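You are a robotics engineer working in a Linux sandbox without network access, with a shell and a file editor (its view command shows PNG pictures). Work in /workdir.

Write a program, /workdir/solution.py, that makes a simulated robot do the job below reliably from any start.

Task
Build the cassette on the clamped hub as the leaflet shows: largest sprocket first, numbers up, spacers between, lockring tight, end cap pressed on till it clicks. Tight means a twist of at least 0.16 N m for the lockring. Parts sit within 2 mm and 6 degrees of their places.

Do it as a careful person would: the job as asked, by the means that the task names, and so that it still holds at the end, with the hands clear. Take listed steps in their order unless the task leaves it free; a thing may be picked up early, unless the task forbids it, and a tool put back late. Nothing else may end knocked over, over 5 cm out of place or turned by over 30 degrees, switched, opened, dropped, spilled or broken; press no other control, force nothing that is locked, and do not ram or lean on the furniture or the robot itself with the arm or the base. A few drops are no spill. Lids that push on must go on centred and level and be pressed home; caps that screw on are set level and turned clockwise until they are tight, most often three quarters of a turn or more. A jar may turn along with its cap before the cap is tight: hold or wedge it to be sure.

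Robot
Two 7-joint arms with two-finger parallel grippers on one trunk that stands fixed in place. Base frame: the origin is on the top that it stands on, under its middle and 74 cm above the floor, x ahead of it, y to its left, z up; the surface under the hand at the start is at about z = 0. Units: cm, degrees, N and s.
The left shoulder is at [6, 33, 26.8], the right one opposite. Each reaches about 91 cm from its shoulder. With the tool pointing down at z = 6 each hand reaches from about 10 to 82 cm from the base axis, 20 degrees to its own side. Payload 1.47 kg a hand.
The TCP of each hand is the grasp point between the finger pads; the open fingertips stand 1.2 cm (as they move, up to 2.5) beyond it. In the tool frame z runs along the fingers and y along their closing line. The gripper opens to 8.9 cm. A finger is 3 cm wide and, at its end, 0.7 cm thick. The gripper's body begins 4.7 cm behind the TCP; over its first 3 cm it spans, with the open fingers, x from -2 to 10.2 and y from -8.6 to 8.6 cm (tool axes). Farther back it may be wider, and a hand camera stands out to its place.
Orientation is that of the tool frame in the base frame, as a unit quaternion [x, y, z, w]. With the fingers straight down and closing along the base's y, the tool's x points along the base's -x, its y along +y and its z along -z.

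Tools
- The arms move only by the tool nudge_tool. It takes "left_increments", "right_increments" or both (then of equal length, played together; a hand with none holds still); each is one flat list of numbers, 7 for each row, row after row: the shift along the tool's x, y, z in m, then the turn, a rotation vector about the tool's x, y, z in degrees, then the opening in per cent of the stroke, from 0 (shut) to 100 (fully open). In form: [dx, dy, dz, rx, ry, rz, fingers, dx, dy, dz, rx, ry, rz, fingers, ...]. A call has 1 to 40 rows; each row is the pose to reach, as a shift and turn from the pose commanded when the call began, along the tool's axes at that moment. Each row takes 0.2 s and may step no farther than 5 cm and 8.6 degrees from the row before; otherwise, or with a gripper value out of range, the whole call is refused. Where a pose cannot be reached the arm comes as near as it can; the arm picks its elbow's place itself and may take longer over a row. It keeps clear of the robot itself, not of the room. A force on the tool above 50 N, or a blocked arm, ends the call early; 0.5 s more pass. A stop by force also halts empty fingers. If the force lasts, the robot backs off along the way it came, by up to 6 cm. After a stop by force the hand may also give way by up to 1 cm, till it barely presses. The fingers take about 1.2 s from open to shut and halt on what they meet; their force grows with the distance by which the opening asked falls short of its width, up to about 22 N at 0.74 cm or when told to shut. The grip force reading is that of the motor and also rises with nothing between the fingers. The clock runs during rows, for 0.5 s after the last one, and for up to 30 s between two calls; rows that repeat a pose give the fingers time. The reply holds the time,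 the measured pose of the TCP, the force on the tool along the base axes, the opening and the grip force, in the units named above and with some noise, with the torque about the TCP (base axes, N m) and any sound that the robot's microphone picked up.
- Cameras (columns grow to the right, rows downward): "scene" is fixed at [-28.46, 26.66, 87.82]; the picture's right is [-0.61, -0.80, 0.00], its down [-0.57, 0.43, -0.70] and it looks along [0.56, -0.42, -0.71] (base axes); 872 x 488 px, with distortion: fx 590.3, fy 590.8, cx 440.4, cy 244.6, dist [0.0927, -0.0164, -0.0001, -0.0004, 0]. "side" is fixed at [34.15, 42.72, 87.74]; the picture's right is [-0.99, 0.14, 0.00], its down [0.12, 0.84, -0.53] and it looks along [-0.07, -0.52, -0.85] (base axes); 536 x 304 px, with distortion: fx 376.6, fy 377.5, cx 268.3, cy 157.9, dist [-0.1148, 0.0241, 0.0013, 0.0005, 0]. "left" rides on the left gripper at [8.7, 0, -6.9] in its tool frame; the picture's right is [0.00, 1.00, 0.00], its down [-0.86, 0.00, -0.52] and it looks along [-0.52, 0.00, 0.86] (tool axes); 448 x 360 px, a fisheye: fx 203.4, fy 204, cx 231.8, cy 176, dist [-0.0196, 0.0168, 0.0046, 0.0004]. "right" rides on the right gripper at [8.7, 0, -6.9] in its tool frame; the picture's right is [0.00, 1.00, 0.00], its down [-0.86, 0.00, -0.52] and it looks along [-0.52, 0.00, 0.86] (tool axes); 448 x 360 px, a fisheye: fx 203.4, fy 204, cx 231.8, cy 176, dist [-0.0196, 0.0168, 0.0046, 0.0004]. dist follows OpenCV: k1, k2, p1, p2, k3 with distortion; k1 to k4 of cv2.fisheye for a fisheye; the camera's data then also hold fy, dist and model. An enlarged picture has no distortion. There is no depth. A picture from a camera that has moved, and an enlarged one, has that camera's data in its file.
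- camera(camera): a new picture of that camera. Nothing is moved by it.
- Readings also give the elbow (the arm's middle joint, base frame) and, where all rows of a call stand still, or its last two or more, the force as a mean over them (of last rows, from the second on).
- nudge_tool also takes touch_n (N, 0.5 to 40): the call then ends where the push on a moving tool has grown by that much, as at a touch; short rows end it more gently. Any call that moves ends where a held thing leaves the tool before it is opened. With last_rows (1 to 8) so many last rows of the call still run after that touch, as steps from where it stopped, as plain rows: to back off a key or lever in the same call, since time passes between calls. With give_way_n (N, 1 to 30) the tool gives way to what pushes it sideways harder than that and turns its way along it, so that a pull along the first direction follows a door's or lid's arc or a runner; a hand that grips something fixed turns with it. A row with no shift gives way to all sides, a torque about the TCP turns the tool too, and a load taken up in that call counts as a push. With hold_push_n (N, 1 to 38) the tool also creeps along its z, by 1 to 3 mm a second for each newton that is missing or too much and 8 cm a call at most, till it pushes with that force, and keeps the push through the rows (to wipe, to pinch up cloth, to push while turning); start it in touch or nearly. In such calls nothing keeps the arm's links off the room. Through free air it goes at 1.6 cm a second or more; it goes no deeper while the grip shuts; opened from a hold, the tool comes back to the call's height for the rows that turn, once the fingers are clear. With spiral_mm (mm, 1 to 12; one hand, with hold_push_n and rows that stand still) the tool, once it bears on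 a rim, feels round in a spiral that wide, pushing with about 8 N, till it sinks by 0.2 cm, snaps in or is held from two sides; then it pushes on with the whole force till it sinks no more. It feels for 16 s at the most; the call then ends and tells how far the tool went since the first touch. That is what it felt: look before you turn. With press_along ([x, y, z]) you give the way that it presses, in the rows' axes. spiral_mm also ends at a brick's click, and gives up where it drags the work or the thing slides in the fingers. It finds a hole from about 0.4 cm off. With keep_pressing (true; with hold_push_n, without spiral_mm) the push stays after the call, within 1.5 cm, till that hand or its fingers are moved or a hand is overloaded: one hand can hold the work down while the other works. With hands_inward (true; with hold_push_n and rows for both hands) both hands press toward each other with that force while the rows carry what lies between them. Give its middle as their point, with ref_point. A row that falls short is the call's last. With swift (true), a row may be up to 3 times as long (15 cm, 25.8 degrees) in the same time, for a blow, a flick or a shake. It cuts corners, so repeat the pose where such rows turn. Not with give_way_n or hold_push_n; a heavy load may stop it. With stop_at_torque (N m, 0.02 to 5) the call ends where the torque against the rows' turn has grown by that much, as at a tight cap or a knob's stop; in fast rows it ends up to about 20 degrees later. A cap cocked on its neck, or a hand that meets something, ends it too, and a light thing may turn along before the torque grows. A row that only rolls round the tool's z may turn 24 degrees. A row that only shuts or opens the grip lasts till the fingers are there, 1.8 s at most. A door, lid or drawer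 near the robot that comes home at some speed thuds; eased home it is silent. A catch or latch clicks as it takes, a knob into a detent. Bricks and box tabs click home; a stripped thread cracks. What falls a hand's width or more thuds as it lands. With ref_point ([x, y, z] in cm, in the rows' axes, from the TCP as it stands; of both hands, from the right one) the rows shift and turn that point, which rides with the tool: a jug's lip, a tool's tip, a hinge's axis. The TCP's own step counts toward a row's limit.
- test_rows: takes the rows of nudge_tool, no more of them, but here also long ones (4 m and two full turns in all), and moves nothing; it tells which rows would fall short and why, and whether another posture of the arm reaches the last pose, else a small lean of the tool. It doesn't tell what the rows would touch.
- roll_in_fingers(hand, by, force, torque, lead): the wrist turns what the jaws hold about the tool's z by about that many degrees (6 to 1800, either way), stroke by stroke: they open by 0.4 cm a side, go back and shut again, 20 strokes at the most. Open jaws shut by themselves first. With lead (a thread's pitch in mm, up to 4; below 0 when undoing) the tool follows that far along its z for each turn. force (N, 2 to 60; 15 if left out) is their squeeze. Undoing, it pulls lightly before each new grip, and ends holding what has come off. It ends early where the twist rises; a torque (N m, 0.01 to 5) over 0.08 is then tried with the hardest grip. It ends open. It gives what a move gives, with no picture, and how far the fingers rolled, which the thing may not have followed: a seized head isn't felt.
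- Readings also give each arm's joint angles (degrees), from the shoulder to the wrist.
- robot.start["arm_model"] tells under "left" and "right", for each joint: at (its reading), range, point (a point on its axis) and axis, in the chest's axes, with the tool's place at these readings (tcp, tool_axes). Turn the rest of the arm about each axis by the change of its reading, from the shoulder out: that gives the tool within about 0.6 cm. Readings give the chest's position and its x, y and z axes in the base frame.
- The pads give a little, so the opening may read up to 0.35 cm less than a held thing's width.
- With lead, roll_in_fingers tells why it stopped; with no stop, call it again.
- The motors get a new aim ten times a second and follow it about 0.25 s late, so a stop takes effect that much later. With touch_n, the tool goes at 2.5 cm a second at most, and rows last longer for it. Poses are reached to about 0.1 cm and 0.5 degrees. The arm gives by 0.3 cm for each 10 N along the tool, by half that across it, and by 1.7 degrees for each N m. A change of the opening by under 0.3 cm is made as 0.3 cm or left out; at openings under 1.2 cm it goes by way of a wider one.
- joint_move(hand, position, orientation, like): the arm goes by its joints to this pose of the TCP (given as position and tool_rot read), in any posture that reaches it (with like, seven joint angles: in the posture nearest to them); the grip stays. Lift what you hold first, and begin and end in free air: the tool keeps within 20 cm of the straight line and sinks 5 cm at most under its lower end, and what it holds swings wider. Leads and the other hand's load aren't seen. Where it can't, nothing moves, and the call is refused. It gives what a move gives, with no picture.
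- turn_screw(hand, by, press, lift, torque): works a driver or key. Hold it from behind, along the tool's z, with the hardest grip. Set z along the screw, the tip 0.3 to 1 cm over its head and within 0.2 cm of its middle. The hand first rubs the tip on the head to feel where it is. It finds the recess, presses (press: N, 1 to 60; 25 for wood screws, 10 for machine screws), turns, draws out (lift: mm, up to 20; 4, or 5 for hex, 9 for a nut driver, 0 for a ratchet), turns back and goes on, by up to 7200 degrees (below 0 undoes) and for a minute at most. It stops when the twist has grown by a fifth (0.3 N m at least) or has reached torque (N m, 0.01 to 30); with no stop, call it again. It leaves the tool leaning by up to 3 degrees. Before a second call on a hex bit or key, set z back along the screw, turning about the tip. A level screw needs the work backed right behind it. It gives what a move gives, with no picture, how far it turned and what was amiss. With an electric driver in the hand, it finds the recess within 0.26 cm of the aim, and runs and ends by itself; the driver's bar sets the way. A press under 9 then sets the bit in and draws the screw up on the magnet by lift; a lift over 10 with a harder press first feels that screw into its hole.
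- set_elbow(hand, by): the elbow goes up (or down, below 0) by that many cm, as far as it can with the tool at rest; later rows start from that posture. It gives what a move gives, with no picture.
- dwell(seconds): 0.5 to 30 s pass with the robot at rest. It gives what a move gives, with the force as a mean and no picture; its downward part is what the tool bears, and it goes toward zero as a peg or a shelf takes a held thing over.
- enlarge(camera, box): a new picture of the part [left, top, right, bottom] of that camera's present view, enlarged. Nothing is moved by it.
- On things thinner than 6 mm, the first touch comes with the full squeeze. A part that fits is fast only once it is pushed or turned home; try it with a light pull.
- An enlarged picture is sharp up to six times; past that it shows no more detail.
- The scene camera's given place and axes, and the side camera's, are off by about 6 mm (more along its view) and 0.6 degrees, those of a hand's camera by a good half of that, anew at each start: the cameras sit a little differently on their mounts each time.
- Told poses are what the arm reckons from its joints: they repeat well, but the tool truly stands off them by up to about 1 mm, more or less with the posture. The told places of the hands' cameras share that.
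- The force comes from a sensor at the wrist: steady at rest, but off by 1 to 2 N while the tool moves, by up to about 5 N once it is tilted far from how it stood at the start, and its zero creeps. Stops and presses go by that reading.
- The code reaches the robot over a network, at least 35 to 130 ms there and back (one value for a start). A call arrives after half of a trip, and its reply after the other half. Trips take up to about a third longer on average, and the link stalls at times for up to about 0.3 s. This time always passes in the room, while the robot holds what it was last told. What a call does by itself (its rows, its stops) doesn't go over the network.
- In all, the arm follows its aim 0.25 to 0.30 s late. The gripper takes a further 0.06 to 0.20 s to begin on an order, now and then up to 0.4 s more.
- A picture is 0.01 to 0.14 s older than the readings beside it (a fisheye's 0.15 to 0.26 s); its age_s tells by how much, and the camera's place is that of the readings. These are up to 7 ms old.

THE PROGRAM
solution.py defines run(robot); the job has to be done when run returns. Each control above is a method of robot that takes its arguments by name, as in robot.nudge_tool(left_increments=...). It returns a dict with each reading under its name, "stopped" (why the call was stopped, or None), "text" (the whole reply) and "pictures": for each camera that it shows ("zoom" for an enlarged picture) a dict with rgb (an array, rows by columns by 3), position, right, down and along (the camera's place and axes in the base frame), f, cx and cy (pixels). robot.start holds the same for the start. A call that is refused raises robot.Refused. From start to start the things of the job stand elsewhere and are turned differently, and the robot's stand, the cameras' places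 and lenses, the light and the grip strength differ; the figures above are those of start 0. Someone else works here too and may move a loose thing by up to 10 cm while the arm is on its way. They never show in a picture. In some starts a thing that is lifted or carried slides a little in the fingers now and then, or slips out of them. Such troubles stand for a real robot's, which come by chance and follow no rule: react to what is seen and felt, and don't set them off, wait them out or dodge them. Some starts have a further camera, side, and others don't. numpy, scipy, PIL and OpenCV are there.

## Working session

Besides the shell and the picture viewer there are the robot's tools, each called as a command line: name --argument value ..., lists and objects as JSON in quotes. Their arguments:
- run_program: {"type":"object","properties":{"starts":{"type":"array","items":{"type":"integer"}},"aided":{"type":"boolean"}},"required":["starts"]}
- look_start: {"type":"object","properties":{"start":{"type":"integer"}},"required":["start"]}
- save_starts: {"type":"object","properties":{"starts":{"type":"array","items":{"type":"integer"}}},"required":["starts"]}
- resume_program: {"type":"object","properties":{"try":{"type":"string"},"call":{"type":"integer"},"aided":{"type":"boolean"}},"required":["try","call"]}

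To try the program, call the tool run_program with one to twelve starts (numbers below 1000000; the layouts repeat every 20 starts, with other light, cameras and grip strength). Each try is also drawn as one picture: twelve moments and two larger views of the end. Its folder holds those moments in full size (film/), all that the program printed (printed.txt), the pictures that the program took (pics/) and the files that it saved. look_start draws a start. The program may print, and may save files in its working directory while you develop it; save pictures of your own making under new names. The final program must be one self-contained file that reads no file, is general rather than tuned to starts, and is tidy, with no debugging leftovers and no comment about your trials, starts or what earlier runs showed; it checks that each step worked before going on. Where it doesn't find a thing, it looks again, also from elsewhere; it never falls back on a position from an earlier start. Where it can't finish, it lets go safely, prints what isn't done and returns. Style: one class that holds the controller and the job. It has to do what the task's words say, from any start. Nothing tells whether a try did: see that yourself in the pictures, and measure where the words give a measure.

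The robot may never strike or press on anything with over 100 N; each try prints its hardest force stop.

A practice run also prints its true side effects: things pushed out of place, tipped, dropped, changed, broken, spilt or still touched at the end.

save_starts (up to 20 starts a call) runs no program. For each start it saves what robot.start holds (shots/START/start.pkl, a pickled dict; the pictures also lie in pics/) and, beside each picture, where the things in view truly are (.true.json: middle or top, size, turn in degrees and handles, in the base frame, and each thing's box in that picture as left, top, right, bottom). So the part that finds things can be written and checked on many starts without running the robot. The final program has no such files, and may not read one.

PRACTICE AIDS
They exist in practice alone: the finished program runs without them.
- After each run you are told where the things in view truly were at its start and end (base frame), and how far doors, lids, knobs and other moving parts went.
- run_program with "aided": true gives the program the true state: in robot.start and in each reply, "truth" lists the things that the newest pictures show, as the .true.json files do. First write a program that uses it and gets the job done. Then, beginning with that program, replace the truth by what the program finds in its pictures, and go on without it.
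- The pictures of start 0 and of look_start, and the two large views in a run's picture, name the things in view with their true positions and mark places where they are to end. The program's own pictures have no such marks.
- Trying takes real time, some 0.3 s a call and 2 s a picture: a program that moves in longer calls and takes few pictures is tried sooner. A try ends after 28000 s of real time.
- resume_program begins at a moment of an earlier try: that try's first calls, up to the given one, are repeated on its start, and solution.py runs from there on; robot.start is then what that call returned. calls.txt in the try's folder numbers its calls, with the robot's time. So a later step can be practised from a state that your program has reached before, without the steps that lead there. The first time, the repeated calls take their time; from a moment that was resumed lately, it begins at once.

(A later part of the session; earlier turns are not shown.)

```bash
cd /workdir && cat src/p1b_shapes.py src/p2_init.py src/p3_arm.py src/p4_move.py
```

```text
def outline(points):
    """A closed line as short strokes. Each stroke has the darker side on its left, seen from above."""
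    return np.stack([points, np.roll(points, -1, 0)], 1)


def circle(middle, radius, count=48):
    return outline(middle + radius * heading(np.arange(count) * 360 / count))


def sample(image, pixels):
    flat = np.asarray(pixels, np.float32).reshape(-1, 2)
    rows = -(-len(flat) // 4096)
    grid = np.resize(flat, (rows, 4096, 2)) if rows > 1 else flat[None]
    values = cv2.remap(image, grid, None, cv2.INTER_LINEAR, borderValue=(np.nan,) * 4)
    return values.reshape(-1, *image.shape[2:])[:len(flat)].reshape(pixels.shape[:-1] + image.shape[2:])


def bore_shape():
    """A sprocket's splined bore, with a notch along x."""
    corners = [(-20, 1.623), (-9.7, 1.648), (-9.4, 1.774), (-3, 1.752), (3, 1.752), (9.4, 1.774), (9.7, 1.648)]
    angles, radii = np.transpose([(a + k, r) for k in range(0, 360, SPLINE_PITCH) for a, r in corners])
    return outline(heading(angles) * radii[:, None])


def rim_shape(k):
    """The outer edge of a plate, with a gap between two teeth along y."""
    teeth, radius = PLATES[k]
    if not teeth:
        return circle(np.zeros(3), radius, 120)
    steps, drops = (0, 0.2, 0.3, 0.41, 0.59, 0.7, 0.8), (0.58, 0.48, 0.3, 0.03, 0.03, 0.3, 0.48)
    angles = 90 + 360 * (np.arange(teeth)[:, None] + steps).ravel() / teeth
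    return outline(heading(angles) * (radius - np.tile(drops, teeth))[:, None])


def polygon(corners, pieces):
    return outline(np.vstack([np.linspace(a, b, pieces, endpoint=False) for a, b in outline(np.asarray(corners))]))


def plate_shape(k):
    """All edges of a plate, each with the metal on its left."""
    teeth, radius = PLATES[k]
    if teeth:
        radii = np.array([2.31, radius - 1.2, radius - 1.17, radius - 1.2, 2.31])[:, None]
        holes = [bore_shape()] + [polygon(radii * heading(a + np.array([-9.6, -9.6, 0, 9.6, 9.6])), 3)
                                  for a in range(0, 360, SPLINE_PITCH) if teeth >= 20]
    else:
        holes = [circle(np.zeros(3), 2.04)] + [circle(4.7 * heading(a), 0.45, 12) for a in range(0, 360, 30)]
    return np.vstack([rim_shape(k)] + [hole[:, ::-1] for hole in holes])


def flanks(shape, eye):
    """Which strokes of a level shape top a wall that faces the eye."""
    return (np.cross(shape[:, 1] - shape[:, 0], UP) * (eye - shape.mean(1))).sum(1) > 0


def silhouette(shape, height, eye):
    """The outline of a body whose upper face is this shape."""
    return shape - flanks(shape, eye)[:, None, None] * UP * height


def plate_edges(k, eye):
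    """The edges of a plate's near face, and those of its far face that show."""
    shape, toward = plate_shape(k), UP * np.sign(eye[2]) * PLATE_THICK / 2
    return np.vstack([shape + toward, shape[flanks(shape, eye)] - toward])


def round_edges(name, eye):
    """The outline of a round part about the middle of its top."""
    radius, bore, wall = ROUND[name][:3]
    rings = [circle(ORIGIN, radius)] + [circle(ORIGIN, bore)[:, ::-1]] * (name == "spacer")
    return silhouette(np.vstack(rings), wall, eye)



def grid(half, step):
    ticks = np.arange(-half, half + step / 2, step)
    return np.stack([*np.meshgrid(ticks, ticks, indexing="ij"), np.zeros((len(ticks),) * 2)], -1)


class CassetteBuilder:
    def __init__(self, robot):
        self.robot = robot
        self.reading = robot.start
        self.rng = np.random.default_rng(1)
        self.aim = {hand: self.pose(hand) for hand in HANDS}
        self.opening = {hand: STROKE for hand in HANDS}
        self.load = {hand: NO_LOAD for hand in HANDS}
        self.source = {}
        self.heard = ""
        self.mount = {hand: np.zeros(6) for hand in HANDS}
        self.wide = []
        self.searches = 0
        self.attempt = 0
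        self.hub = None
        self.axis = {}
        self.phase = 0.0
        self.racked = {}
        self.spacers = []
        self.missed = None
        self.stacked = {}
        self.placed = set()
        self.boxes = self.room(np.array([26.0, 0, 0]), clutter=17)

    def log(self, *items):  #DBG
        print(f"[{self.reading['t']:.0f}]", *[np.round(i, 2).tolist() if isinstance(i, (np.ndarray, float, np.floating)) else i for i in items], file=open("log.txt", "a"))  #DBG

    @staticmethod
    def room(hub, clutter=3.0):
        """Boxes round the bench top, the leaflets that lean behind the hub, the wall and the kits to both sides."""
        lean, square = turn([0, 1, 0], 33), np.eye(3)
        return [(hub + [0, 0, -40], square, np.array([150, 150, 40])),
                (hub + [10, 0, 0], square, np.array([26, 150, clutter])),
                (hub + [14, 0, 0] + lean @ [10, 0, 15], lean, np.array([10, 150, 15])),
                (hub + [41, 0, 50], square, np.array([8, 150, 60])),
                (hub + [3, -49, 0], square, np.array([10, 14, 11])),
                (hub + [3, 50, 0], square, np.array([10, 14, 8]))]

    def drums(self):
        """Cylinders round the hub, its stack and the racked plates: (middle, axis, radius, half height)."""
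        drums = [(p, axes[:, 2], PLATES[k][1], 0.1) for k, (p, axes) in self.racked.items()]
        if self.hub is not None:
            drums += [(level(self.hub, 8.0), UP, 1.8, 8.0), (level(self.hub, 5.5), UP, 7.1 if self.stacked else 3.3, 5.5)]
            drums += [(level(self.hub, 12.0), UP, 4.5, 0.8)] * (len(self.stacked) > 6)
        return drums

    # ------------------------------------------------------------------ arm model and planning

    @staticmethod
    def mirrored(hand, points):
        return (np.asarray(points, float) + FOOT) * [1, -1 if hand == "left" else 1, 1]

    def chain(self, hand, q):
        """Rotation and shift of every link, and the joints' axes at zero, for a batch of postures."""
        points = self.mirrored(hand, JOINT_POINTS)
        axes = np.array(JOINT_AXES, float) * [1, 1, -1 if hand == "left" else 1]
        cross = np.cross(np.eye(3), axes[:, None])
        a = np.radians(np.atleast_2d(q))[..., None, None]
        own = np.eye(3) + np.sin(a) * cross + (1 - np.cos(a)) * (cross @ cross)
        own_shift = points[..., None] - own @ points[..., None]
        rot, shift = np.tile(np.eye(3), (len(a), 8, 1, 1)), np.zeros((len(a), 8, 3))
        for j in range(7):
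            shift[:, j + 1] = shift[:, j] + (rot[:, j] @ own_shift[:, j])[..., 0]
            rot[:, j + 1] = rot[:, j] @ own[:, j]
        return rot, shift, points, axes

    def forward(self, hand, q):
        rot, shift, _, _ = self.chain(hand, q)
        return rot[:, 7] @ self.mirrored(hand, ZERO_TCP) + shift[:, 7], rot[:, 7] @ ZERO_TOOL

    def inverse(self, hand, p, axes, q, steps):
        """Damped least squares from a batch of postures; gives the postures and which of them reach their pose."""
        for _ in range(steps):
            rot, shift, points, hinges = self.chain(hand, q)
            tcp = rot[:, 7] @ self.mirrored(hand, ZERO_TCP) + shift[:, 7]
            twist = Rotation.from_matrix(axes @ ZERO_TOOL @ rot[:, 7].transpose(0, 2, 1)).as_rotvec()
            error = np.hstack([(p - tcp) / 30, twist])
            if np.abs(error).max() < 1e-5:
                break
            hinge = (rot[:, :7] @ hinges[..., None])[..., 0]
            lever = tcp[:, None] - (rot[:, :7] @ points[..., None])[..., 0] - shift[:, :7]
            jac = np.concatenate([np.cross(hinge, lever) / 30, hinge], 2)
            dq = np.degrees(jac @ np.linalg.solve(jac.transpose(0, 2, 1) @ jac + 1e-3 * np.eye(6), error[..., None]))
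            q = q + dq[..., 0] / np.maximum(1, np.abs(dq).max(1) / 30)
            q = np.clip(q, JOINT_RANGE[:, 0] + 4, JOINT_RANGE[:, 1] - 4)
        return q, np.abs(error).max(1) < 1e-3

    def balls(self, hand, q, width=None):
        """Centres, radii and links of the balls round an arm; link 8 stands for the fingers and their load."""
        width = self.opening[hand] if width is None else width
        half, tip = width / 2, finger_reach(width)
        knuckles = [(0, s * (3.9 + 0.72 * half), -4.3 - 0.5 * half, 1.5) for s in (1, -1)]
        fingers = [(0, s * (half + y), tip - z, 1.55) for s in (1, -1) for y, z in ((1, 4.3), (0.4, 1.4))]
        tool = np.vstack([GRIPPER_BALLS, knuckles, fingers, self.load[hand]])
        link = np.r_[ARM_BALLS[:, 0], [7] * (len(GRIPPER_BALLS) + 2), [8] * (4 + len(self.load[hand]))].astype(int)
        centres = np.vstack([self.mirrored(hand, ARM_BALLS[:, 1:4]),
                             self.mirrored(hand, ZERO_TCP) + tool[:, :3] @ ZERO_TOOL])
        rot, shift, _, _ = self.chain(hand, q)
        moved = (rot[:, np.minimum(link, 7)] @ centres[..., None])[..., 0] + shift[:, np.minimum(link, 7)]
        return moved, np.r_[ARM_BALLS[:, 4], tool[:, 3]], link

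    def clearance(self, hand, q, width=None, at_work=False, other=None):
        """The least gap round the arm in each posture. At work, the fingers may come close to the parts."""
        centres, radii, link = self.balls(hand, q, width)
        theirs, their_radii, _ = self.balls(OTHER[hand], self.joints(OTHER[hand]) if other is None else other)
        fixed = np.vstack([MAST_BALLS, np.c_[theirs[0], their_radii]])
        c, r = centres[:, link >= 2], radii[link >= 2]
        apart = (c ** 2).sum(2)[..., None] + (fixed[:, :3] ** 2).sum(1) - 2 * c @ fixed[:, :3].T
        gap = (np.sqrt(np.maximum(apart, 0)) - r[:, None] - fixed[:, 3]).min((1, 2))
        i, j = np.nonzero(np.minimum(link, 7) - link[:, None] >= 3)
        gap = np.minimum(gap, (np.linalg.norm(centres[:, i] - centres[:, j], axis=2) - radii[i] - radii[j]).min(1) - 1)
        gap = np.minimum(gap, centres[:, link >= 7, 0].min(1) + 15)
        gap = np.minimum(gap, drum_gap(centres[:, link >= 3], radii[link >= 3], COLUMNS))
        if at_work:
            c, r = c[:, link[link >= 2] < 8], r[link[link >= 2] < 8]
        for middle, axes, half in self.boxes:
            out = np.abs((c - middle) @ axes) - half
            away = np.linalg.norm(np.maximum(out, 0), axis=2) + np.minimum(out.max(2), 0)
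            gap = np.minimum(gap, (away - r).min(1))
        return np.minimum(gap, drum_gap(c, r, self.drums()))

    def stations(self, hand, tracks, seeds, width=None, other=None):
        """Postures from which the tool can follow the poses of a track: track, posture and cost of each."""
        index = np.repeat(np.arange(len(tracks)), seeds)
        q = self.rng.uniform([-120, -70, -120, 40, -170, 0, -170], [120, 90, 120, 170, 170, 150, 170], (len(index), 7))
        q[::seeds] = self.joints(hand)
        first, cost = q, np.zeros((len(index), 3))
        for k in range(len(tracks[0])):
            p, axes = (np.array([track[k][n] for track in tracks])[index] for n in (0, 1))
            new, fine = self.inverse(hand, p, axes, q, 10 if k else 40)
            first = first if k else new
            swing = np.abs(new - q).max(1) * (k > 0)
            fine &= swing < 50
            index, first, q, cost, swing = index[fine], first[fine], new[fine], cost[fine], swing[fine]
            if not len(q):
                break
            gap = self.clearance(hand, q, width, k > 0, other)
            room = np.minimum(q - JOINT_RANGE[:, 0], JOINT_RANGE[:, 1] - q).min(1)
            cost = np.maximum(cost, np.c_[60 * (3 - gap), 10 * (20 - room), 5 * (swing - 20)])
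            index, first, q, cost = (a[(gap > 0.3) & (room > (6 if k else 13))] for a in (index, first, q, cost))
            if not len(q):
                break
        return index, first, cost.sum(1)

    @staticmethod
    def between(q0, q1, step=3):
        return q0 + np.linspace(0, 1, int(np.abs(q1 - q0).max() / step) + 2)[:, None] * (q1 - q0)

    def route(self, hand, start, goal, margin, detour):
        """Postures that lead from start to goal on straight joint paths, found by growing two random trees."""
        need = np.minimum(margin, self.clearance(hand, [start, goal]) - 0.2)

        def free(a, b):
            for step in (12, 3):
                q = self.between(a, b, step)
                near = [n + np.abs(q - end).max(1) / 15 for n, end in zip(need, (start, goal))]
                if (self.clearance(hand, q) < np.minimum(margin, np.minimum(*near))).any():
                    return False
            return True

        def samples(count, spread):
            q = start + self.rng.uniform(0, 1, (count, 1)) * (goal - start) + self.rng.normal(0, 1, (count, 7)) * spread
            return np.clip(q, JOINT_RANGE[:, 0] + 18, JOINT_RANGE[:, 1] - 18)

        if not detour and free(start, goal):
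            return [goal]
        vias = samples(400, self.rng.uniform(6, 40, (400, 1)))
        vias = vias[self.clearance(hand, vias) > margin]
        for via in vias[np.argsort(np.linalg.norm(vias - start, axis=1) + np.linalg.norm(vias - goal, axis=1))[:100]]:
            if free(start, via) and free(via, goal):
                return [via, goal]
        trees = [[[start]], [[goal]]]
        for n in range(1200):
            aim = samples(1, 25 + n / 20)[0]
            mine = min(trees[n % 2], key=lambda branch: np.linalg.norm(branch[-1] - aim))
            tip = mine[-1] + (aim - mine[-1]) * min(1, self.rng.uniform(8, 35) / np.abs(aim - mine[-1]).max())
            if not free(mine[-1], tip):
                continue
            trees[n % 2].append(mine + [tip])
            theirs = min(trees[1 - n % 2], key=lambda branch: np.linalg.norm(branch[-1] - tip))
            if free(tip, theirs[-1]):
                path = (mine + [tip] + theirs[::-1])[::-1 if n % 2 else 1]
                short, i = [], 0
                while i < len(path) - 1:
                    i = next(j for j in range(len(path) - 1, i, -1) if j == i + 1 or free(path[i], path[j]))
                    short.append(path[i])
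                return short
        return None

    def hops(self, hand, q0, q1):
        """Splits a straight joint path into pieces that joint_move follows as they are."""
        p = self.forward(hand, self.between(q0, q1))[0]
        straight = np.linspace(p[0], p[-1], len(p))
        if p[:, 2].min() > min(p[0, 2], p[-1, 2]) - 3.5 and np.linalg.norm(p - straight, axis=1).max() < 16:
            return [q1]
        return self.hops(hand, q0, (q0 + q1) / 2) + self.hops(hand, (q0 + q1) / 2, q1)

    # ------------------------------------------------------------------ motion

    def joints(self, hand):
        return np.array(self.reading[hand + "_joint angles"], float)

    def pose(self, hand):
        return (np.array(self.reading[hand + "_position"], float),
                Rotation.from_quat(self.reading[hand + "_tool_rot"]).as_matrix())

    def width(self, hand):
        return self.reading[hand + "_gripper_width"]

    def force(self, hand):
        return np.array(self.reading[hand + "_ft_force"], float)

    def take_in(self, hand, reply, goal=None):
        """Keeps the readings of a move, checks that a held part is still there and tells whether the goal was met."""
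        self.reading = reply
        self.heard += "".join(line for line in reply["text"].splitlines() if line.startswith("heard"))
        arrived = goal is not None and not reply["stopped"] and "out of reach" not in reply["text"]
        self.aim[hand] = goal if arrived else self.pose(hand)
        if not self.opening[hand] and (self.width(hand) < 0.04 or "left the tool" in (reply["stopped"] or "")):
            self.opening[hand], self.load[hand], self.missed = 1.6, NO_LOAD, self.pose(hand)[0]
            self.log('LOST', hand, self.pose(hand)[0], self.width(hand), reply['stopped'], self.heard[-30:])  #DBG
            raise RuntimeError(f"the {hand} hand has lost its part")
        return arrived

    def hop(self, hand, q):
        """One straight move of the joints, made only if its way is free; tells whether the arm got to that posture."""
        gaps = self.clearance(hand, self.between(self.joints(hand), q))
        if gaps.min() < min(0.2, gaps[0] - 0.3):
            self.log('hop not free', gaps.min())  #DBG
            return False
        p, axes = (a[0] for a in self.forward(hand, q))
        try:
            reply = self.robot.joint_move(hand=hand, position=p.tolist(), like=q.tolist(),
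                                          orientation=Rotation.from_matrix(axes).as_quat().tolist())
        except self.robot.Refused as e:
            self.log('REFUSED', hand, q, str(e)[:200])  #DBG
            return False
        self.log('jm', hand, p, q, 'dq', np.abs(np.array(reply[hand + '_joint angles']) - q).max(), reply['stopped'])  #DBG
        if not self.take_in(hand, reply, (p, axes)):
            raise RuntimeError(f"the {hand} arm met something on its way")
        planned, real = self.balls(hand, [q, self.joints(hand)])[0]
        return np.linalg.norm(planned - real, axis=1).max() < 4

    def travel(self, hand, goal):
        """Takes the arm to a posture through free air; tells whether it got there."""
        for margin, detour in ((3.5, False), (2.5, False), (3.0, True), (2.0, True), (1.5, True)):
            way = [self.joints(hand)] + (self.route(hand, self.joints(hand), goal, margin, detour) or [])
            if len(way) > 1 and all(self.hop(hand, q) for a, b in zip(way, way[1:]) for q in self.hops(hand, a, b)):
                return True
        return False

    def go(self, hand, tracks, extra=0.0):
        """Takes the arm to the start of the track that suits it best, and tells which track that is.

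        After each failure of a step the choice is left more to chance, so that the same one is not made again.
        """
        extra = extra + self.rng.uniform(0, 25 * self.attempt, len(tracks))
        for seeds, bound in ((20, 250), (3000 // len(tracks), np.inf)):
            index, first, cost = self.stations(hand, tracks, min(seeds, 300))
            cost = np.where(cost < bound, cost + extra[index], np.inf)
            cost += 0.5 * np.linalg.norm(first - self.joints(hand), axis=1)
            for _ in range(5):
                if not np.isfinite(cost).any():
                    break
                best = np.argmin(cost)
                track = tracks[index[best]]
                if self.travel(hand, first[best]) and self.can_follow(hand, track):
                    self.glide(hand, track[:1], rest=0)
                    return index[best]
                self.log('station fails', hand, first[best], cost[best])  #DBG
                cost[np.abs(first - first[best]).max(1) < 25] = np.inf
        raise RuntimeError(f"the {hand} arm cannot get to its work")

    def costs(self, hand, tracks, width, seeds=12):
        """How awkward each track is for an arm while the other one is parked."""
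        costs = np.full(len(tracks), np.inf)
        index, _, cost = self.stations(hand, tracks, seeds, width, REST)
        np.minimum.at(costs, index, cost)
        return costs

    def send(self, tracks, opening, extra=0.0):
        """Sends the better placed hand to one of the tracks; gives both. Extra costs may differ by hand."""
        extra = extra if isinstance(extra, dict) else dict.fromkeys(HANDS, extra)
        for seeds in (12, 60):
            costs = {hand: (self.costs(hand, tracks, opening, seeds) + extra[hand]).min() for hand in HANDS}
            if min(costs.values()) < 300:
                break
        self.log('send', {h: round(min(v, 9999)) for h, v in costs.items()})  #DBG
        for hand in sorted(HANDS, key=costs.get):
            self.park(OTHER[hand])
            self.grip(hand, opening)
            with suppress(RuntimeError):
                return hand, self.go(hand, tracks, extra[hand])
        raise RuntimeError("neither arm can get to its work")

    def park(self, hand):
        goal = np.r_[REST[:6], np.clip(self.joints(hand)[6], -120, 120)]
        if np.abs(self.joints(hand) - goal)[:6].max() > 8 and not self.travel(hand, goal):
            raise RuntimeError(f"the {hand} arm finds no free way back")

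    def rows(self, hand, poses):
        p0, axes0 = self.aim[hand]
        rows = [np.r_[(p - p0) @ axes0 / 100, Rotation.from_matrix(axes0.T @ axes).as_rotvec(degrees=True),
                      np.clip(100 * self.opening[hand] / STROKE, 0, 100)] for p, axes in poses]
        return {hand + "_increments": np.ravel(rows).tolist()}

    def can_follow(self, hand, poses):
        text = "" if len(poses) < 2 else self.robot.test_rows(**self.rows(hand, poses))["text"]
        if "short" in text: self.log('test rows', text[:400])  #DBG
        return "short" not in text

    def glide(self, hand, poses, opening=None, step=3.5, spin=7.0, rest=1, **options):
        """Moves the tool straight through these poses; tells whether it got to the last one."""
        if opening is not None:
            self.opening[hand] = opening
        way = [self.aim[hand]]
        for p, axes in poses:
            last_p, last_axes = way[-1]
            twist = Rotation.from_matrix(axes @ last_axes.T).as_rotvec(degrees=True)
            count = int(max(1, np.ceil(np.linalg.norm(p - last_p) / step), np.ceil(np.linalg.norm(twist) / spin)))
            way += [(last_p + (p - last_p) * t, turn(twist, t) @ last_axes) for t in np.arange(1, count + 1) / count]
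        way = way[1:] + way[-1:] * rest
        for n in range(0, len(way), 40):
            reply = self.robot.nudge_tool(**self.rows(hand, way[n:n + 40]), **options)
            self.log('glide', hand, way[-1][0], 'err', np.array(reply[hand + '_position']) - way[-1][0], 'w', reply[hand + '_gripper_width'], 'F', reply[hand + '_ft_force'], (reply['stopped'] or '')[:70], [l for l in reply['text'].split('\n') if 'reach' in l or 'heard' in l])  #DBG
            if not self.take_in(hand, reply, None if "hold_push_n" in options else way[n:n + 40][-1]):
                passed = np.argmin([np.linalg.norm(p - self.aim[hand][0]) for p, _ in way])
                only_brushed = "left the tool" in (reply["stopped"] or "")
                return only_brushed and self.glide(hand, way[passed:], rest=0, **options)
        return True

    def shift(self, hand, by, **options):
        p, axes = self.aim[hand]
        return self.glide(hand, [(p + by, axes)], **options)

    def grip(self, hand, opening):
        self.shift(hand, np.zeros(3), opening=opening, rest=0)


    def let_go(self, hand, opening):
        self.grip(hand, opening)
        self.load[hand] = NO_LOAD
        self.source.pop(hand, None)

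    def close_on(self, hand, grasp, least, most, slack=0.4):
        """Moves in gently to within slack of a pose, and grips a part whose width lies between two limits."""
        opening = self.opening[hand]
        self.glide(hand, [grasp], touch_n=5)
        if np.linalg.norm(self.pose(hand)[0] - grasp[0]) > slack:
            raise RuntimeError("the fingers met something on their way to the part")
        self.grip(hand, 0)
        if not least < self.width(hand) < most:
            self.grip(hand, opening)
            raise RuntimeError("the fingers closed on something else")

    def pick(self, hand, track, *limits):
        """Follows a track (view, approach, grasp, lift, away) and takes a part."""
        self.glide(hand, track[1:2])
        (grasp, axes), opening, unloaded = track[2], self.opening[hand], self.force(hand)[2]
        self.close_on(hand, track[2], *limits)
        self.source[hand] = track, opening
        for lift in (grasp + UP, track[3][0]):
            self.glide(hand, [(lift, axes)], step=0.8, rest=2)
            if unloaded - self.force(hand)[2] > 3:
                self.glide(hand, [(grasp, axes)], step=0.5)
                self.let_go(hand, opening)
                raise RuntimeError("the part sticks in its holder")
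        self.glide(hand, track[4:], step=1.5)

    def thread(self, hand, offset, place, axes, limit, force=6):
        """Lowers a point of a held part toward a place; where the part lands on a rim, feels round for the way in.

        Tells whether the point got below the height limit.
        """
        def is_on():
            p, tool = self.pose(hand)
            self.log('thread', (p + tool @ offset) - place, limit - place[2])  #DBG
            return (p + tool @ offset)[2] < limit

        self.glide(hand, [(place - axes @ offset, axes)], step=0.2, touch_n=force)
        if not is_on():
            self.glide(hand, [self.aim[hand]], rest=2, hold_push_n=force, spiral_mm=3, press_along=(-axes[2]).tolist())
        return is_on()

    def put_back(self, hand):
        """Sets a held part down where it was taken from."""
        track, opening = self.source[hand]
        self.go(hand, [track[:1:-1]])
        self.glide(hand, track[3:1:-1], step=0.6, touch_n=5)
        self.let_go(hand, opening)
        self.glide(hand, track[1:2])

    def lay_down(self, hand):
        """Lowers a held part onto the bench in front of the hub, as flat as it can be held there."""
        lean = 50 * (self.width(hand) < 0.5)
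        poses = [(self.hub + (-12, y, 21), turn(heading(b), lean) @ upright(b)) for y in (-8, 8) for b in range(0, 360, 30)]
        self.go(hand, [[(p, axes), (p - 10 * UP, axes)] for p, axes in poses])
        self.shift(hand, -20 * UP, touch_n=3)
        self.missed = self.pose(hand)[0]
        self.let_go(hand, min(STROKE, self.width(hand) + 1.5))
        self.shift(hand, -9 * self.aim[hand][1][:, 2])

    def back_off(self, hand):
        """Draws a hand back along its fingers if it is near to anything."""
        if self.clearance(hand, self.joints(hand))[0] < 2:
            self.shift(hand, -6 * self.aim[hand][1][:, 2], step=1.5)
```

```bash
cd /workdir && cat src/p5_pic.py src/p6_fit.py src/p7_find.py
```

```text
    # ------------------------------------------------------------------ pictures

    @staticmethod
    def camera_pose(eye, target, bearing):
        """The tool pose that puts a hand's camera at eye, aimed at target, with the fingers toward this bearing."""
        along = unit(target - eye)
        right = unit(np.cross(heading(bearing), along))
        axes = np.column_stack([right, np.cross(along, right), along]) @ CAMERA_AXES.T
        return eye - axes @ CAMERA_PLACE, axes

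    def look(self, hand, eye, target, bearings=range(0, 360, 20)):
        """Brings a hand's camera to eye, aimed at target; gives the bearing that it took."""
        bearings = list(bearings)
        return bearings[self.go(hand, [[self.camera_pose(eye, target, b)] for b in bearings])]

    def snap(self, hand, target, radius):
        """An enlarged picture of everything within this radius of the target."""
        lens = self.robot.start["pictures"][hand]
        p, axes = self.pose(hand)
        local = ((target - p) @ axes - CAMERA_PLACE) @ CAMERA_AXES
        off_axis = np.arctan2(np.hypot(*local[:2]), local[2])
        half = np.clip(lens["f"] * np.arctan(radius / np.linalg.norm(local)), 37, 150)
        middle = [lens["cx"], lens["cy"]] + lens["f"] * off_axis * unit(local[:2] + 1e-9)
        middle = np.clip(middle, half, np.array(lens["rgb"].shape[1::-1]) - half - 1)
        box = [int(v) for v in np.r_[middle - half, middle + half]]
        return self.develop(hand, self.robot.enlarge(camera=hand, box=box)["pictures"]["zoom"])

    def wide_snap(self, hand, target, radius):
        """A picture for searching, with the hand's own fingers and body blanked out."""
        picture = self.snap(hand, target, radius)
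        p, axes = self.pose(hand)
        half, tip = self.width(hand) / 2, finger_reach(self.width(hand))
        side = [(half - 0.2, tip + 0.2), (half + 1.1, tip + 0.2), (half - 0.2, tip - 5), (half + 3.5, tip - 6.5)]
        fingers = [[(x, s * y, z) for x in (-1.7, 1.7) for y, z in side] for s in (1, -1)]
        body = [(x, y, z) for x, z in ((2.8, -4.7), (-2, -4.7), (4.5, -8)) for y in (-12, 12)]
        for corners in fingers + [body]:
            pixels = self.project(picture, p + np.array(corners) @ axes.T).astype(np.int32)
            cv2.fillConvexPoly(picture["tone"], cv2.convexHull(pixels), (np.nan,) * 3)
        return picture

    def overview(self, eye, target, radius):
        """A picture for searching, taken by whichever hand gets to eye more easily."""
        hand, _ = self.send([[self.camera_pose(eye, target, b)] for b in range(0, 360, 20)], STROKE)
        return self.wide_snap(hand, target, radius)

    @staticmethod
    def develop(hand, shot):
        rgb = cv2.GaussianBlur(np.asarray(shot["rgb"], np.float32), (0, 0), 0.7)
        axes = Rotation.from_matrix(np.column_stack([shot["right"], shot["down"], shot["along"]])).as_matrix()
        return {"hand": hand, "tone": np.log(rgb + 10), "place": np.array(shot["position"], float), "axes": axes,
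                "f": shot["f"], "centre": np.array([shot["cx"], shot["cy"]], float), "fields": {}}

    def coarsened(self, picture, middle, grain):
        """The picture with pixels that are at least grain cm wide at this place."""
        scale = min(1, np.linalg.norm(self.eye(picture, middle)) / picture["f"] / grain)
        tone = cv2.resize(picture["tone"], None, fx=scale, fy=scale, interpolation=cv2.INTER_AREA)
        centre = (picture["centre"] + 0.5) * scale - 0.5
        return {**picture, "tone": tone, "f": picture["f"] * scale, "centre": centre, "fields": {}}

    def camera(self, picture, mount=None):
        """The place and axes of a picture's camera, with the error of its mount taken out."""
        mount = self.mount[picture["hand"]] if mount is None else mount
        return picture["place"] + picture["axes"] @ mount[:3], picture["axes"] @ turn(mount[3:], 1)

    def project(self, picture, points, mount=None):
        place, axes = self.camera(picture, mount)
        local = (points - place) @ axes
        return local[..., :2] / np.maximum(local[..., 2:], 0.1) * picture["f"] + picture["centre"]

    def on_level(self, picture, pixels, z):
        """Where the sight lines through pixels meet the level z."""
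        place, axes = self.camera(picture)
        rays = (pixels - picture["centre"]) / picture["f"] @ axes[:, :2].T + axes[:, 2]
        return place + rays * ((z - place[2]) / rays[..., 2])[..., None]

    def plan_view(self, picture, middle, half, step):
        """The picture redrawn on the level through middle: the base-frame points of its cells and their tones."""
        points = middle + grid(half, step)
        return points, sample(picture["tone"], self.project(picture, points))

    @staticmethod
    def peaks(points, score, floor, apart):
        """The best-scoring points above floor, best first and no two of them nearer than apart."""
        score, found = np.nan_to_num(score, nan=-np.inf), []
        while score.max() > floor and len(found) < 20:
            found.append(points.reshape(-1, 3)[score.argmax()])
            score = np.where(np.linalg.norm(points - found[-1], axis=-1) < apart, -np.inf, score)
        return found

    def strokes(self, picture, shape):
        """The middles of a shape's strokes in a picture and the unit vectors across them, toward the lighter side."""
        ends = self.project(picture, shape)
        run = unit(ends[..., 1, :] - ends[..., 0, :] + 1e-9)
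        return ends.mean(-2), np.stack([-run[..., 1], run[..., 0]], -1)

    @staticmethod
    def contrast(picture, ahead, behind, mix):
        """The step in tone between two sets of pixels: signed for one mix, and by size for a pair of mixes."""
        step = np.nan_to_num(sample(picture["tone"], ahead) - sample(picture["tone"], behind)) @ np.transpose(mix)
        return step if np.ndim(mix) == 1 else np.linalg.norm(step, axis=-1)

    def support(self, picture, shapes, mix, blur=1.0):
        """How much contrast the picture has across each of these shapes, up to 1."""
        middles, across = self.strokes(picture, shapes)
        step = self.contrast(picture, middles + blur * across, middles - blur * across, mix)
        return np.tanh(step / 0.25).mean(-1)

    def agreement(self, picture, shapes, blur=1.0):
        """How well the picture's edges, faint or strong, run along each of these shapes, up to 1."""
        if blur not in picture["fields"]:
            tones = picture["tone"] @ EITHER.T
            slope = np.nan_to_num(cv2.Sobel(tones, -1, 1, 0) + 1j * cv2.Sobel(tones, -1, 0, 1))
            doubled = (slope ** 2).sum(2) / ((np.abs(slope) ** 2).sum(2) + 0.04)
            picture["fields"][blur] = cv2.GaussianBlur(np.dstack([doubled.real, doubled.imag]), (0, 0), blur / 2)
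        middles, across = self.strokes(picture, shapes)
        doubled = np.nan_to_num(sample(picture["fields"][blur], middles)) @ [1, 1j]
        return (doubled * (across @ [1, -1j]) ** 2).real.mean(-1)

    def fit(self, picture, model, guess, mix, reach=4.0, faint=0.06):
        """Draws a model, a function from numbers to strokes, onto the nearest edges within reach pixels.

        Gives the numbers and the share of the strokes that lie on an edge.
        """
        values = np.array(guess, float)
        for span in (reach, reach * 0.6, 2.0, 1.5, 1.5):
            middles, across = self.strokes(picture, model(values))
            offsets = np.arange(-span - 0.5, span + 0.6, 0.25)
            line = middles[:, None] + offsets[:, None] * across[:, None]
            step = self.contrast(picture, line + 0.75 * across[:, None], line - 0.75 * across[:, None], mix)
            crest = (step[:, 1:-1] >= step[:, :-2]) & (step[:, 1:-1] > step[:, 2:])
            worth = crest * np.clip(step[:, 1:-1], 0, None) * np.exp(-0.5 * (offsets[1:-1] / span) ** 2)
            best, each = worth.argmax(1) + 1, np.arange(len(step))
            before, top, after = (step[each, best + k] for k in (-1, 0, 1))
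            miss = offsets[best] + np.clip(0.125 * (after - before) / np.maximum(2 * top - before - after, 1e-6), -1, 1)
            seen = (worth.max(1) > 0) & (top > faint)
            jac = np.stack([((self.strokes(picture, model(values + 0.01 * e))[0] - middles) * across).sum(1) / 0.01
                            for e in np.eye(len(values))], 1)
            change = np.zeros(len(values))
            for scale in (span, span / 2, span / 4, 0.4):
                weight = seen * np.clip(top, 0, 0.3) / (1 + ((miss - jac @ change) / scale) ** 2) ** 2
                normal = jac.T @ (jac * weight[:, None])
                change = np.linalg.solve(normal + 1e-3 * np.diag((jac ** 2).sum(0) + 1e-3), jac.T @ (weight * miss))
            values += change
        return values, float(np.mean(seen & (np.abs(miss - jac @ change) < 0.8)))

    def eye(self, picture, middle, axes=LEVEL):
        """Where a picture's camera stands, in the axes of a body."""
        return (self.camera(picture)[0] - middle) @ axes

    def locate(self, picture, shape, middle, axes, mix, half, swing=0, free=(0, 1, 2), reach=(8, 4)):
        """Finds a rigid shape within half cm and swing degrees of a pose: its middle, its axes and how well it fits.

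        free lists what may change: 0 to 2 are shifts along the body's axes and 3 to 5 turns about them.
        """
        chosen = np.eye(6)[list(free)]

        def model(v):
            change = v @ chosen
            return (shape @ turn(change[3:], 5).T + change[:3]) @ axes.T + middle

        pixel = np.linalg.norm(self.eye(picture, middle)) / picture["f"]
        step = max(1.5 * pixel, half / 12)
        spots = grid(half, step).reshape(-1, 3)
        twists = np.linspace(-swing, swing, int(swing) + 1) / 5
        sparse = slice(None, None, len(shape) // 200 + 1)
        rate = self.agreement if mix is EITHER else partial(self.support, mix=mix)
        scores = [rate(picture, model(twist * chosen[:, 5])[sparse] + (spots @ axes.T)[:, None, None],
                       blur=round(step / pixel, 1)) for twist in twists]
        n, spot = np.unravel_index(np.argmax(scores), np.shape(scores))
        values = chosen @ np.r_[spots[spot], 0, 0, twists[n]]
        for span in reach:
            values, share = self.fit(picture, model, values, mix, span)
        change = values @ chosen
        return middle + axes @ change[:3], axes @ turn(change[3:], 5), share

    # ------------------------------------------------------------------ finding things

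    def hub_guesses(self, pictures):
        """Places where pictures from above show a bright flange over a blue vice, the likeliest first."""
        step, score = 0.25, 0
        apart = np.linalg.norm(grid(4.5, step), axis=-1)
        flange, around, vice = (apart > 2.1) & (apart < 3.0), (apart > 3.3) & (apart < 4.2), apart < 4.5
        for picture in pictures:
            for z, mix, pattern in ((FLANGE_TOP, GREY, flange / flange.sum() - around / around.sum()),
                                    (1.0, BLUE, 2 * vice / vice.sum())):
                points, tone = self.plan_view(picture, level((28, 0), z), 27, step)
                score += cv2.filter2D(np.nan_to_num(tone @ mix - np.nanmedian(tone @ mix)), -1, pattern)
        return self.peaks(points * [1, 1, 0], np.where(points[..., 0] < 43, score, 0), 0.3, 4)

    def hub_model(self, xy, rise=0.0, flange=True):
        """The circles of the hub as seen from above; rise lifts them, to allow for the camera's height."""
        rings = [(0.855, 14.8, -1), (0.593, 16.1, 1), (0.5, AXLE_TOP, -1)] + [(FLANGE_RADIUS, FLANGE_TOP, -1)] * flange
        return np.vstack([circle(level(xy, z + rise), radius)[:, ::way] for radius, z, way in rings])

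    def bare_hub(self, picture, guess):
        """The hub's axis and how much nearer it looks than it should, in a picture from above; None if not there."""
        spots = level(guess, 0) + grid(1.5, 0.1).reshape(-1, 3)
        flange = circle(UP * FLANGE_TOP, FLANGE_RADIUS)[:, ::-1]
        spot = spots[self.support(picture, flange + spots[:, None, None], GREY, 0.2 * picture["f"] / 24).argmax()]
        values, _ = self.fit(picture, lambda v: flange + v, spot, GREY, 10)
        values, share = self.fit(picture, lambda v: self.hub_model(v, v[2]), values, GREY, 3)
        self.log('bare hub', values, share)  #DBG
        return values if share > 0.6 else None

    def spline_phase(self, picture, xy, rise):
        """The bearing of one of the hub's splines, from the bright spots that their ends make."""
        angles = np.arange(360)
        ring = np.array([1.565, 1.59])[:, None, None] * heading(angles) + level(xy, BODY_TOP + rise)
        tone = (sample(picture["tone"], self.project(picture, ring)) @ GREY).mean(0)
        return np.angle(tone @ np.exp(2j * np.pi * angles / SPLINE_PITCH), deg=True) * SPLINE_PITCH / 360

    def pegged_spacers(self, picture):
        """The top middles of the spacers that a picture shows on their pegs."""
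        step, eye = 0.15, self.camera(picture)[0]
        points, tone = self.plan_view(picture, level(self.hub, PEG_TOP), 30, step)
        grey = np.nan_to_num(tone @ GREY, nan=float(np.nanmean(tone)))
        apart = np.hypot(*np.mgrid[-17:18, -17:18]) * step
        pattern = -np.exp(-0.5 * ((apart - (SPACER_RADIUS + PEG_RADIUS) / 2) / 0.2) ** 2)
        score = cv2.matchTemplate(grey, pattern.astype(np.float32), cv2.TM_CCOEFF_NORMED)
        found = []
        for guess in self.peaks(points[17:-17, 17:-17], score, 0.5, 3.5):
            shape = np.vstack([silhouette(circle(guess, SPACER_RADIUS), SPACER_THICK, eye), circle(guess, PEG_RADIUS)[:, ::-1]])
            shift, share = self.fit(picture, lambda v: shape + level(v, 0), (0, 0), GREY, 2.5)
            if share > 0.6:
                found.append(guess + level(shift, 0))
        return found

    def rack_guesses(self, pictures):
        """Middles and yaws of the wooden boards that may be racks, nearest to the hub first."""
        step = 0.3
        views = [self.plan_view(picture, level(self.hub, RACK_TOP), 51, step) for picture in pictures]
        blue = np.ma.masked_invalid([tone @ BLUE for _, tone in views])
        wood = np.clip((np.ma.median(blue, (1, 2))[:, None, None] - blue) / 0.25, 0, 1).mean(0).filled(0)
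        yaws, scores, points = np.arange(-45, 46, 3), [], views[0][0]
        for yaw in yaws:
            out = (np.abs(grid(14.4, step) @ turn(UP, yaw))[..., :2] - RACK_HALF).max(-1)
            inside, margin = out < 0, (out > 0.2) & (out < 1.2)
            scores.append(cv2.filter2D(wood.astype(np.float32), -1, inside / inside.sum() - margin / margin.sum()))
        found = self.peaks(points, np.max(scores, 0), 0.35, 9)
        return [(p, yaws[np.argmax(scores, 0)[(points == p).all(-1)][0]])
                for p in sorted(found, key=lambda p: np.linalg.norm(p - self.hub))]

    def slots(self, picture, middle, yaw):
        """The floors of a rack's slots, each with the axes of a plate that stands in it with its number to the robot."""
        axes = turn(UP, yaw)
        corners = np.array([(1, -1, 0), (1, 1, 0), (-1, 1, 0), (-1, -1, 0)]) * (*RACK_HALF, 0)
        shape = silhouette(polygon(corners, 16), RACK_TOP, self.eye(picture, middle, axes))
        middle, axes, share = self.locate(picture, shape, middle, axes, BLUE, 2.4, 8, (0, 1, 5))
        self.log('rack', middle, bearing_of(axes[:, 0]), share)  #DBG
        standing = turn(axes[:, 1], 2) @ np.column_stack([-UP, -axes[:, 1], -axes[:, 0]])
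        return [(level(middle + axes[:, 0] * (SLOT_PITCH * n - 0.35), SLOT_FLOOR), standing) for n in range(-2, 3)]

    def showing(self, picture, k, middle, axes):
        """The edges of a standing plate that show above the rack, in its own axes."""
        shape = plate_edges(k, self.eye(picture, middle, axes))
        return shape[(shape @ axes[2] + middle[2]).min(1) > RACK_TOP]

    def standing_plate(self, picture, k, middle, axes, half):
        """Finds a plate that stands within half cm of a pose: its middle, its axes and how well it fits."""
        def settle(start, tried):
            shape = self.showing(picture, k, start, tried)
            start = self.locate(picture, shape @ tried.T, start, LEVEL, EITHER, half, free=(0, 1), reach=[3])[0]
            return self.locate(picture, shape, start, tried, EITHER, 0.1, 4, range(6), reach=(4, 2))

        side = np.cross(UP, axes[:, 2])
        found = max((settle(middle, turn(side, lean) @ axes) for lean in (-4, -2, 0, 2)), key=share_of)
        if found[2] < 0.6:
            rolled = [found[1] @ turn(UP, angle) for angle in range(0, 360, 3)]
            shapes = [self.showing(picture, k, found[0], a)[::2] @ a.T + found[0] for a in rolled]
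            spots = (grid(0.3, 0.1) @ found[1].T).reshape(-1, 1, 1, 3)
            best = np.argmax([self.agreement(picture, shape + spots).max() for shape in shapes])
            found = max(found, settle(found[0], rolled[best]), key=share_of)
        self.log('standing', k, found[0], found[0] - middle, np.degrees(found[1][:, 2] - axes[:, 2]), np.degrees(found[1][:, 0] - axes[:, 0]), found[2])  #DBG
        return found

    def find_plate(self, picture, k, middle, axes, half, swing, pinched_by=None):
        shape = plate_edges(k, self.eye(picture, middle, axes))
        if pinched_by:
            p, tool = self.pose(pinched_by)
            x, _, z = ((shape.mean(1) @ axes.T + middle - p) @ tool).T
            shape = shape[(np.abs(x) > 1.8) | (z > finger_reach(0) + 0.3)]
        return self.locate(picture, shape, middle, axes, EITHER, half, swing, range(6))

    def find_axle(self, picture):
        shape = self.hub_model(ORIGIN, flange=False)
        return self.locate(picture, shape, self.axis[picture["hand"]], LEVEL, GREY, 0.6, free=(0, 1), reach=[3])[0]

    def find_stack(self, hand):
        """The hub's axis for this hand: halfway between its calibration and what the stacked plates' rims show now."""
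        guess = self.axis[hand]
        picture = self.snap(hand, level(guess, 11.5), 7.5)
        eye, rims = self.eye(picture, guess), []
        for k, yaw in self.stacked.items():
            rim = rim_shape(k) @ turn(UP, yaw).T + UP * (seat(k) + PLATE_THICK / 2)
            rim = rim[unit(rim.mean(1)[:, :2]) @ unit(eye[:2]) > -0.35]
            rims += [rim, rim[flanks(rim, eye)] - UP * PLATE_THICK]
        axis, _, share = self.locate(picture, np.vstack(rims), guess, LEVEL, EITHER, 0.3, reach=[3])
        self.log('stack', axis - guess, share)  #DBG
        return level((axis + guess) / 2, axis[2]) if share > 0.25 else guess

    def spacer_shows(self, hand, middle):
        """Whether a hand's camera shows a level spacer round the splines, with the middle of its top at this place."""
        picture = self.coarsened(self.snap(hand, middle, 3.4), middle, 0.04)
        eye = self.eye(picture, middle)
        rim, heights = round_edges("pegged spacer", eye), np.linspace(middle[2], AXLE_TOP, 30)
        foot = rim.mean(1, keepdims=True)
        sight = foot + (eye - foot) * (heights[:, None] - middle[2] - foot[..., 2:]) / eye[2]
        shows = (np.linalg.norm(sight[..., :2], axis=2) > np.where(heights < BODY_TOP + 0.1, 1.85, 1.0)).all(1)
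        if shows.sum() < 5:
            return False
        seen, _, share = self.locate(picture, rim[shows], middle, LEVEL, GREY, 0.15, free=(0, 1), reach=[3])
        self.log('spacer shows', 'held' if not self.opening[hand] else 'free', middle[2], (seen - middle) @ self.pose(hand)[1], shows.sum(), share)  #DBG
        return share > 0.77 and np.linalg.norm(seen - middle) < 0.2

    def find_round(self, picture, name, top, half, axes=LEVEL, held=False):
        """Finds a round part whose top is within half cm of a place: that top, the part's axes and how well it fits."""
        picture = self.coarsened(picture, top, 0.07 if name == "lockring" else 0.025)
        shape = round_edges(name, self.eye(picture, top, axes))
        reach = (20, 8, 3) if held and half > 0.5 else (8, 3)
        return self.locate(picture, shape, top, axes, ROUND[name][3], half, free=range(5 if held else 3), reach=reach)

    def loose_guesses(self, picture, name):
        """Places on the bench near the hub where a picture may show this part, the likeliest first."""
        radius, _, _, mix, height, _ = ROUND[name]
        step = 0.15
        points, tone = self.plan_view(picture, level(self.hub, height * 0.7), 30, step)
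        tone = np.nan_to_num(tone @ mix, nan=float(np.nanmedian(tone @ mix)))
        apart = np.linalg.norm(grid(radius + 1.5, step), axis=-1)
        part = (apart < radius - 0.1) & (apart >= ROUND[name][1])
        around = (apart > radius + 0.5) & (apart < radius + 1.5)
        score = cv2.filter2D(tone, -1, around / around.sum() - part / part.sum())
        near = np.linalg.norm((points - self.hub)[..., :2], axis=-1)
        score[(near > 29) | (near < 4) | (points[..., 0] > self.hub[0] + 16)] = 0
        return [level(p, height) for p in self.peaks(points, score, 0.3, 3)]
```

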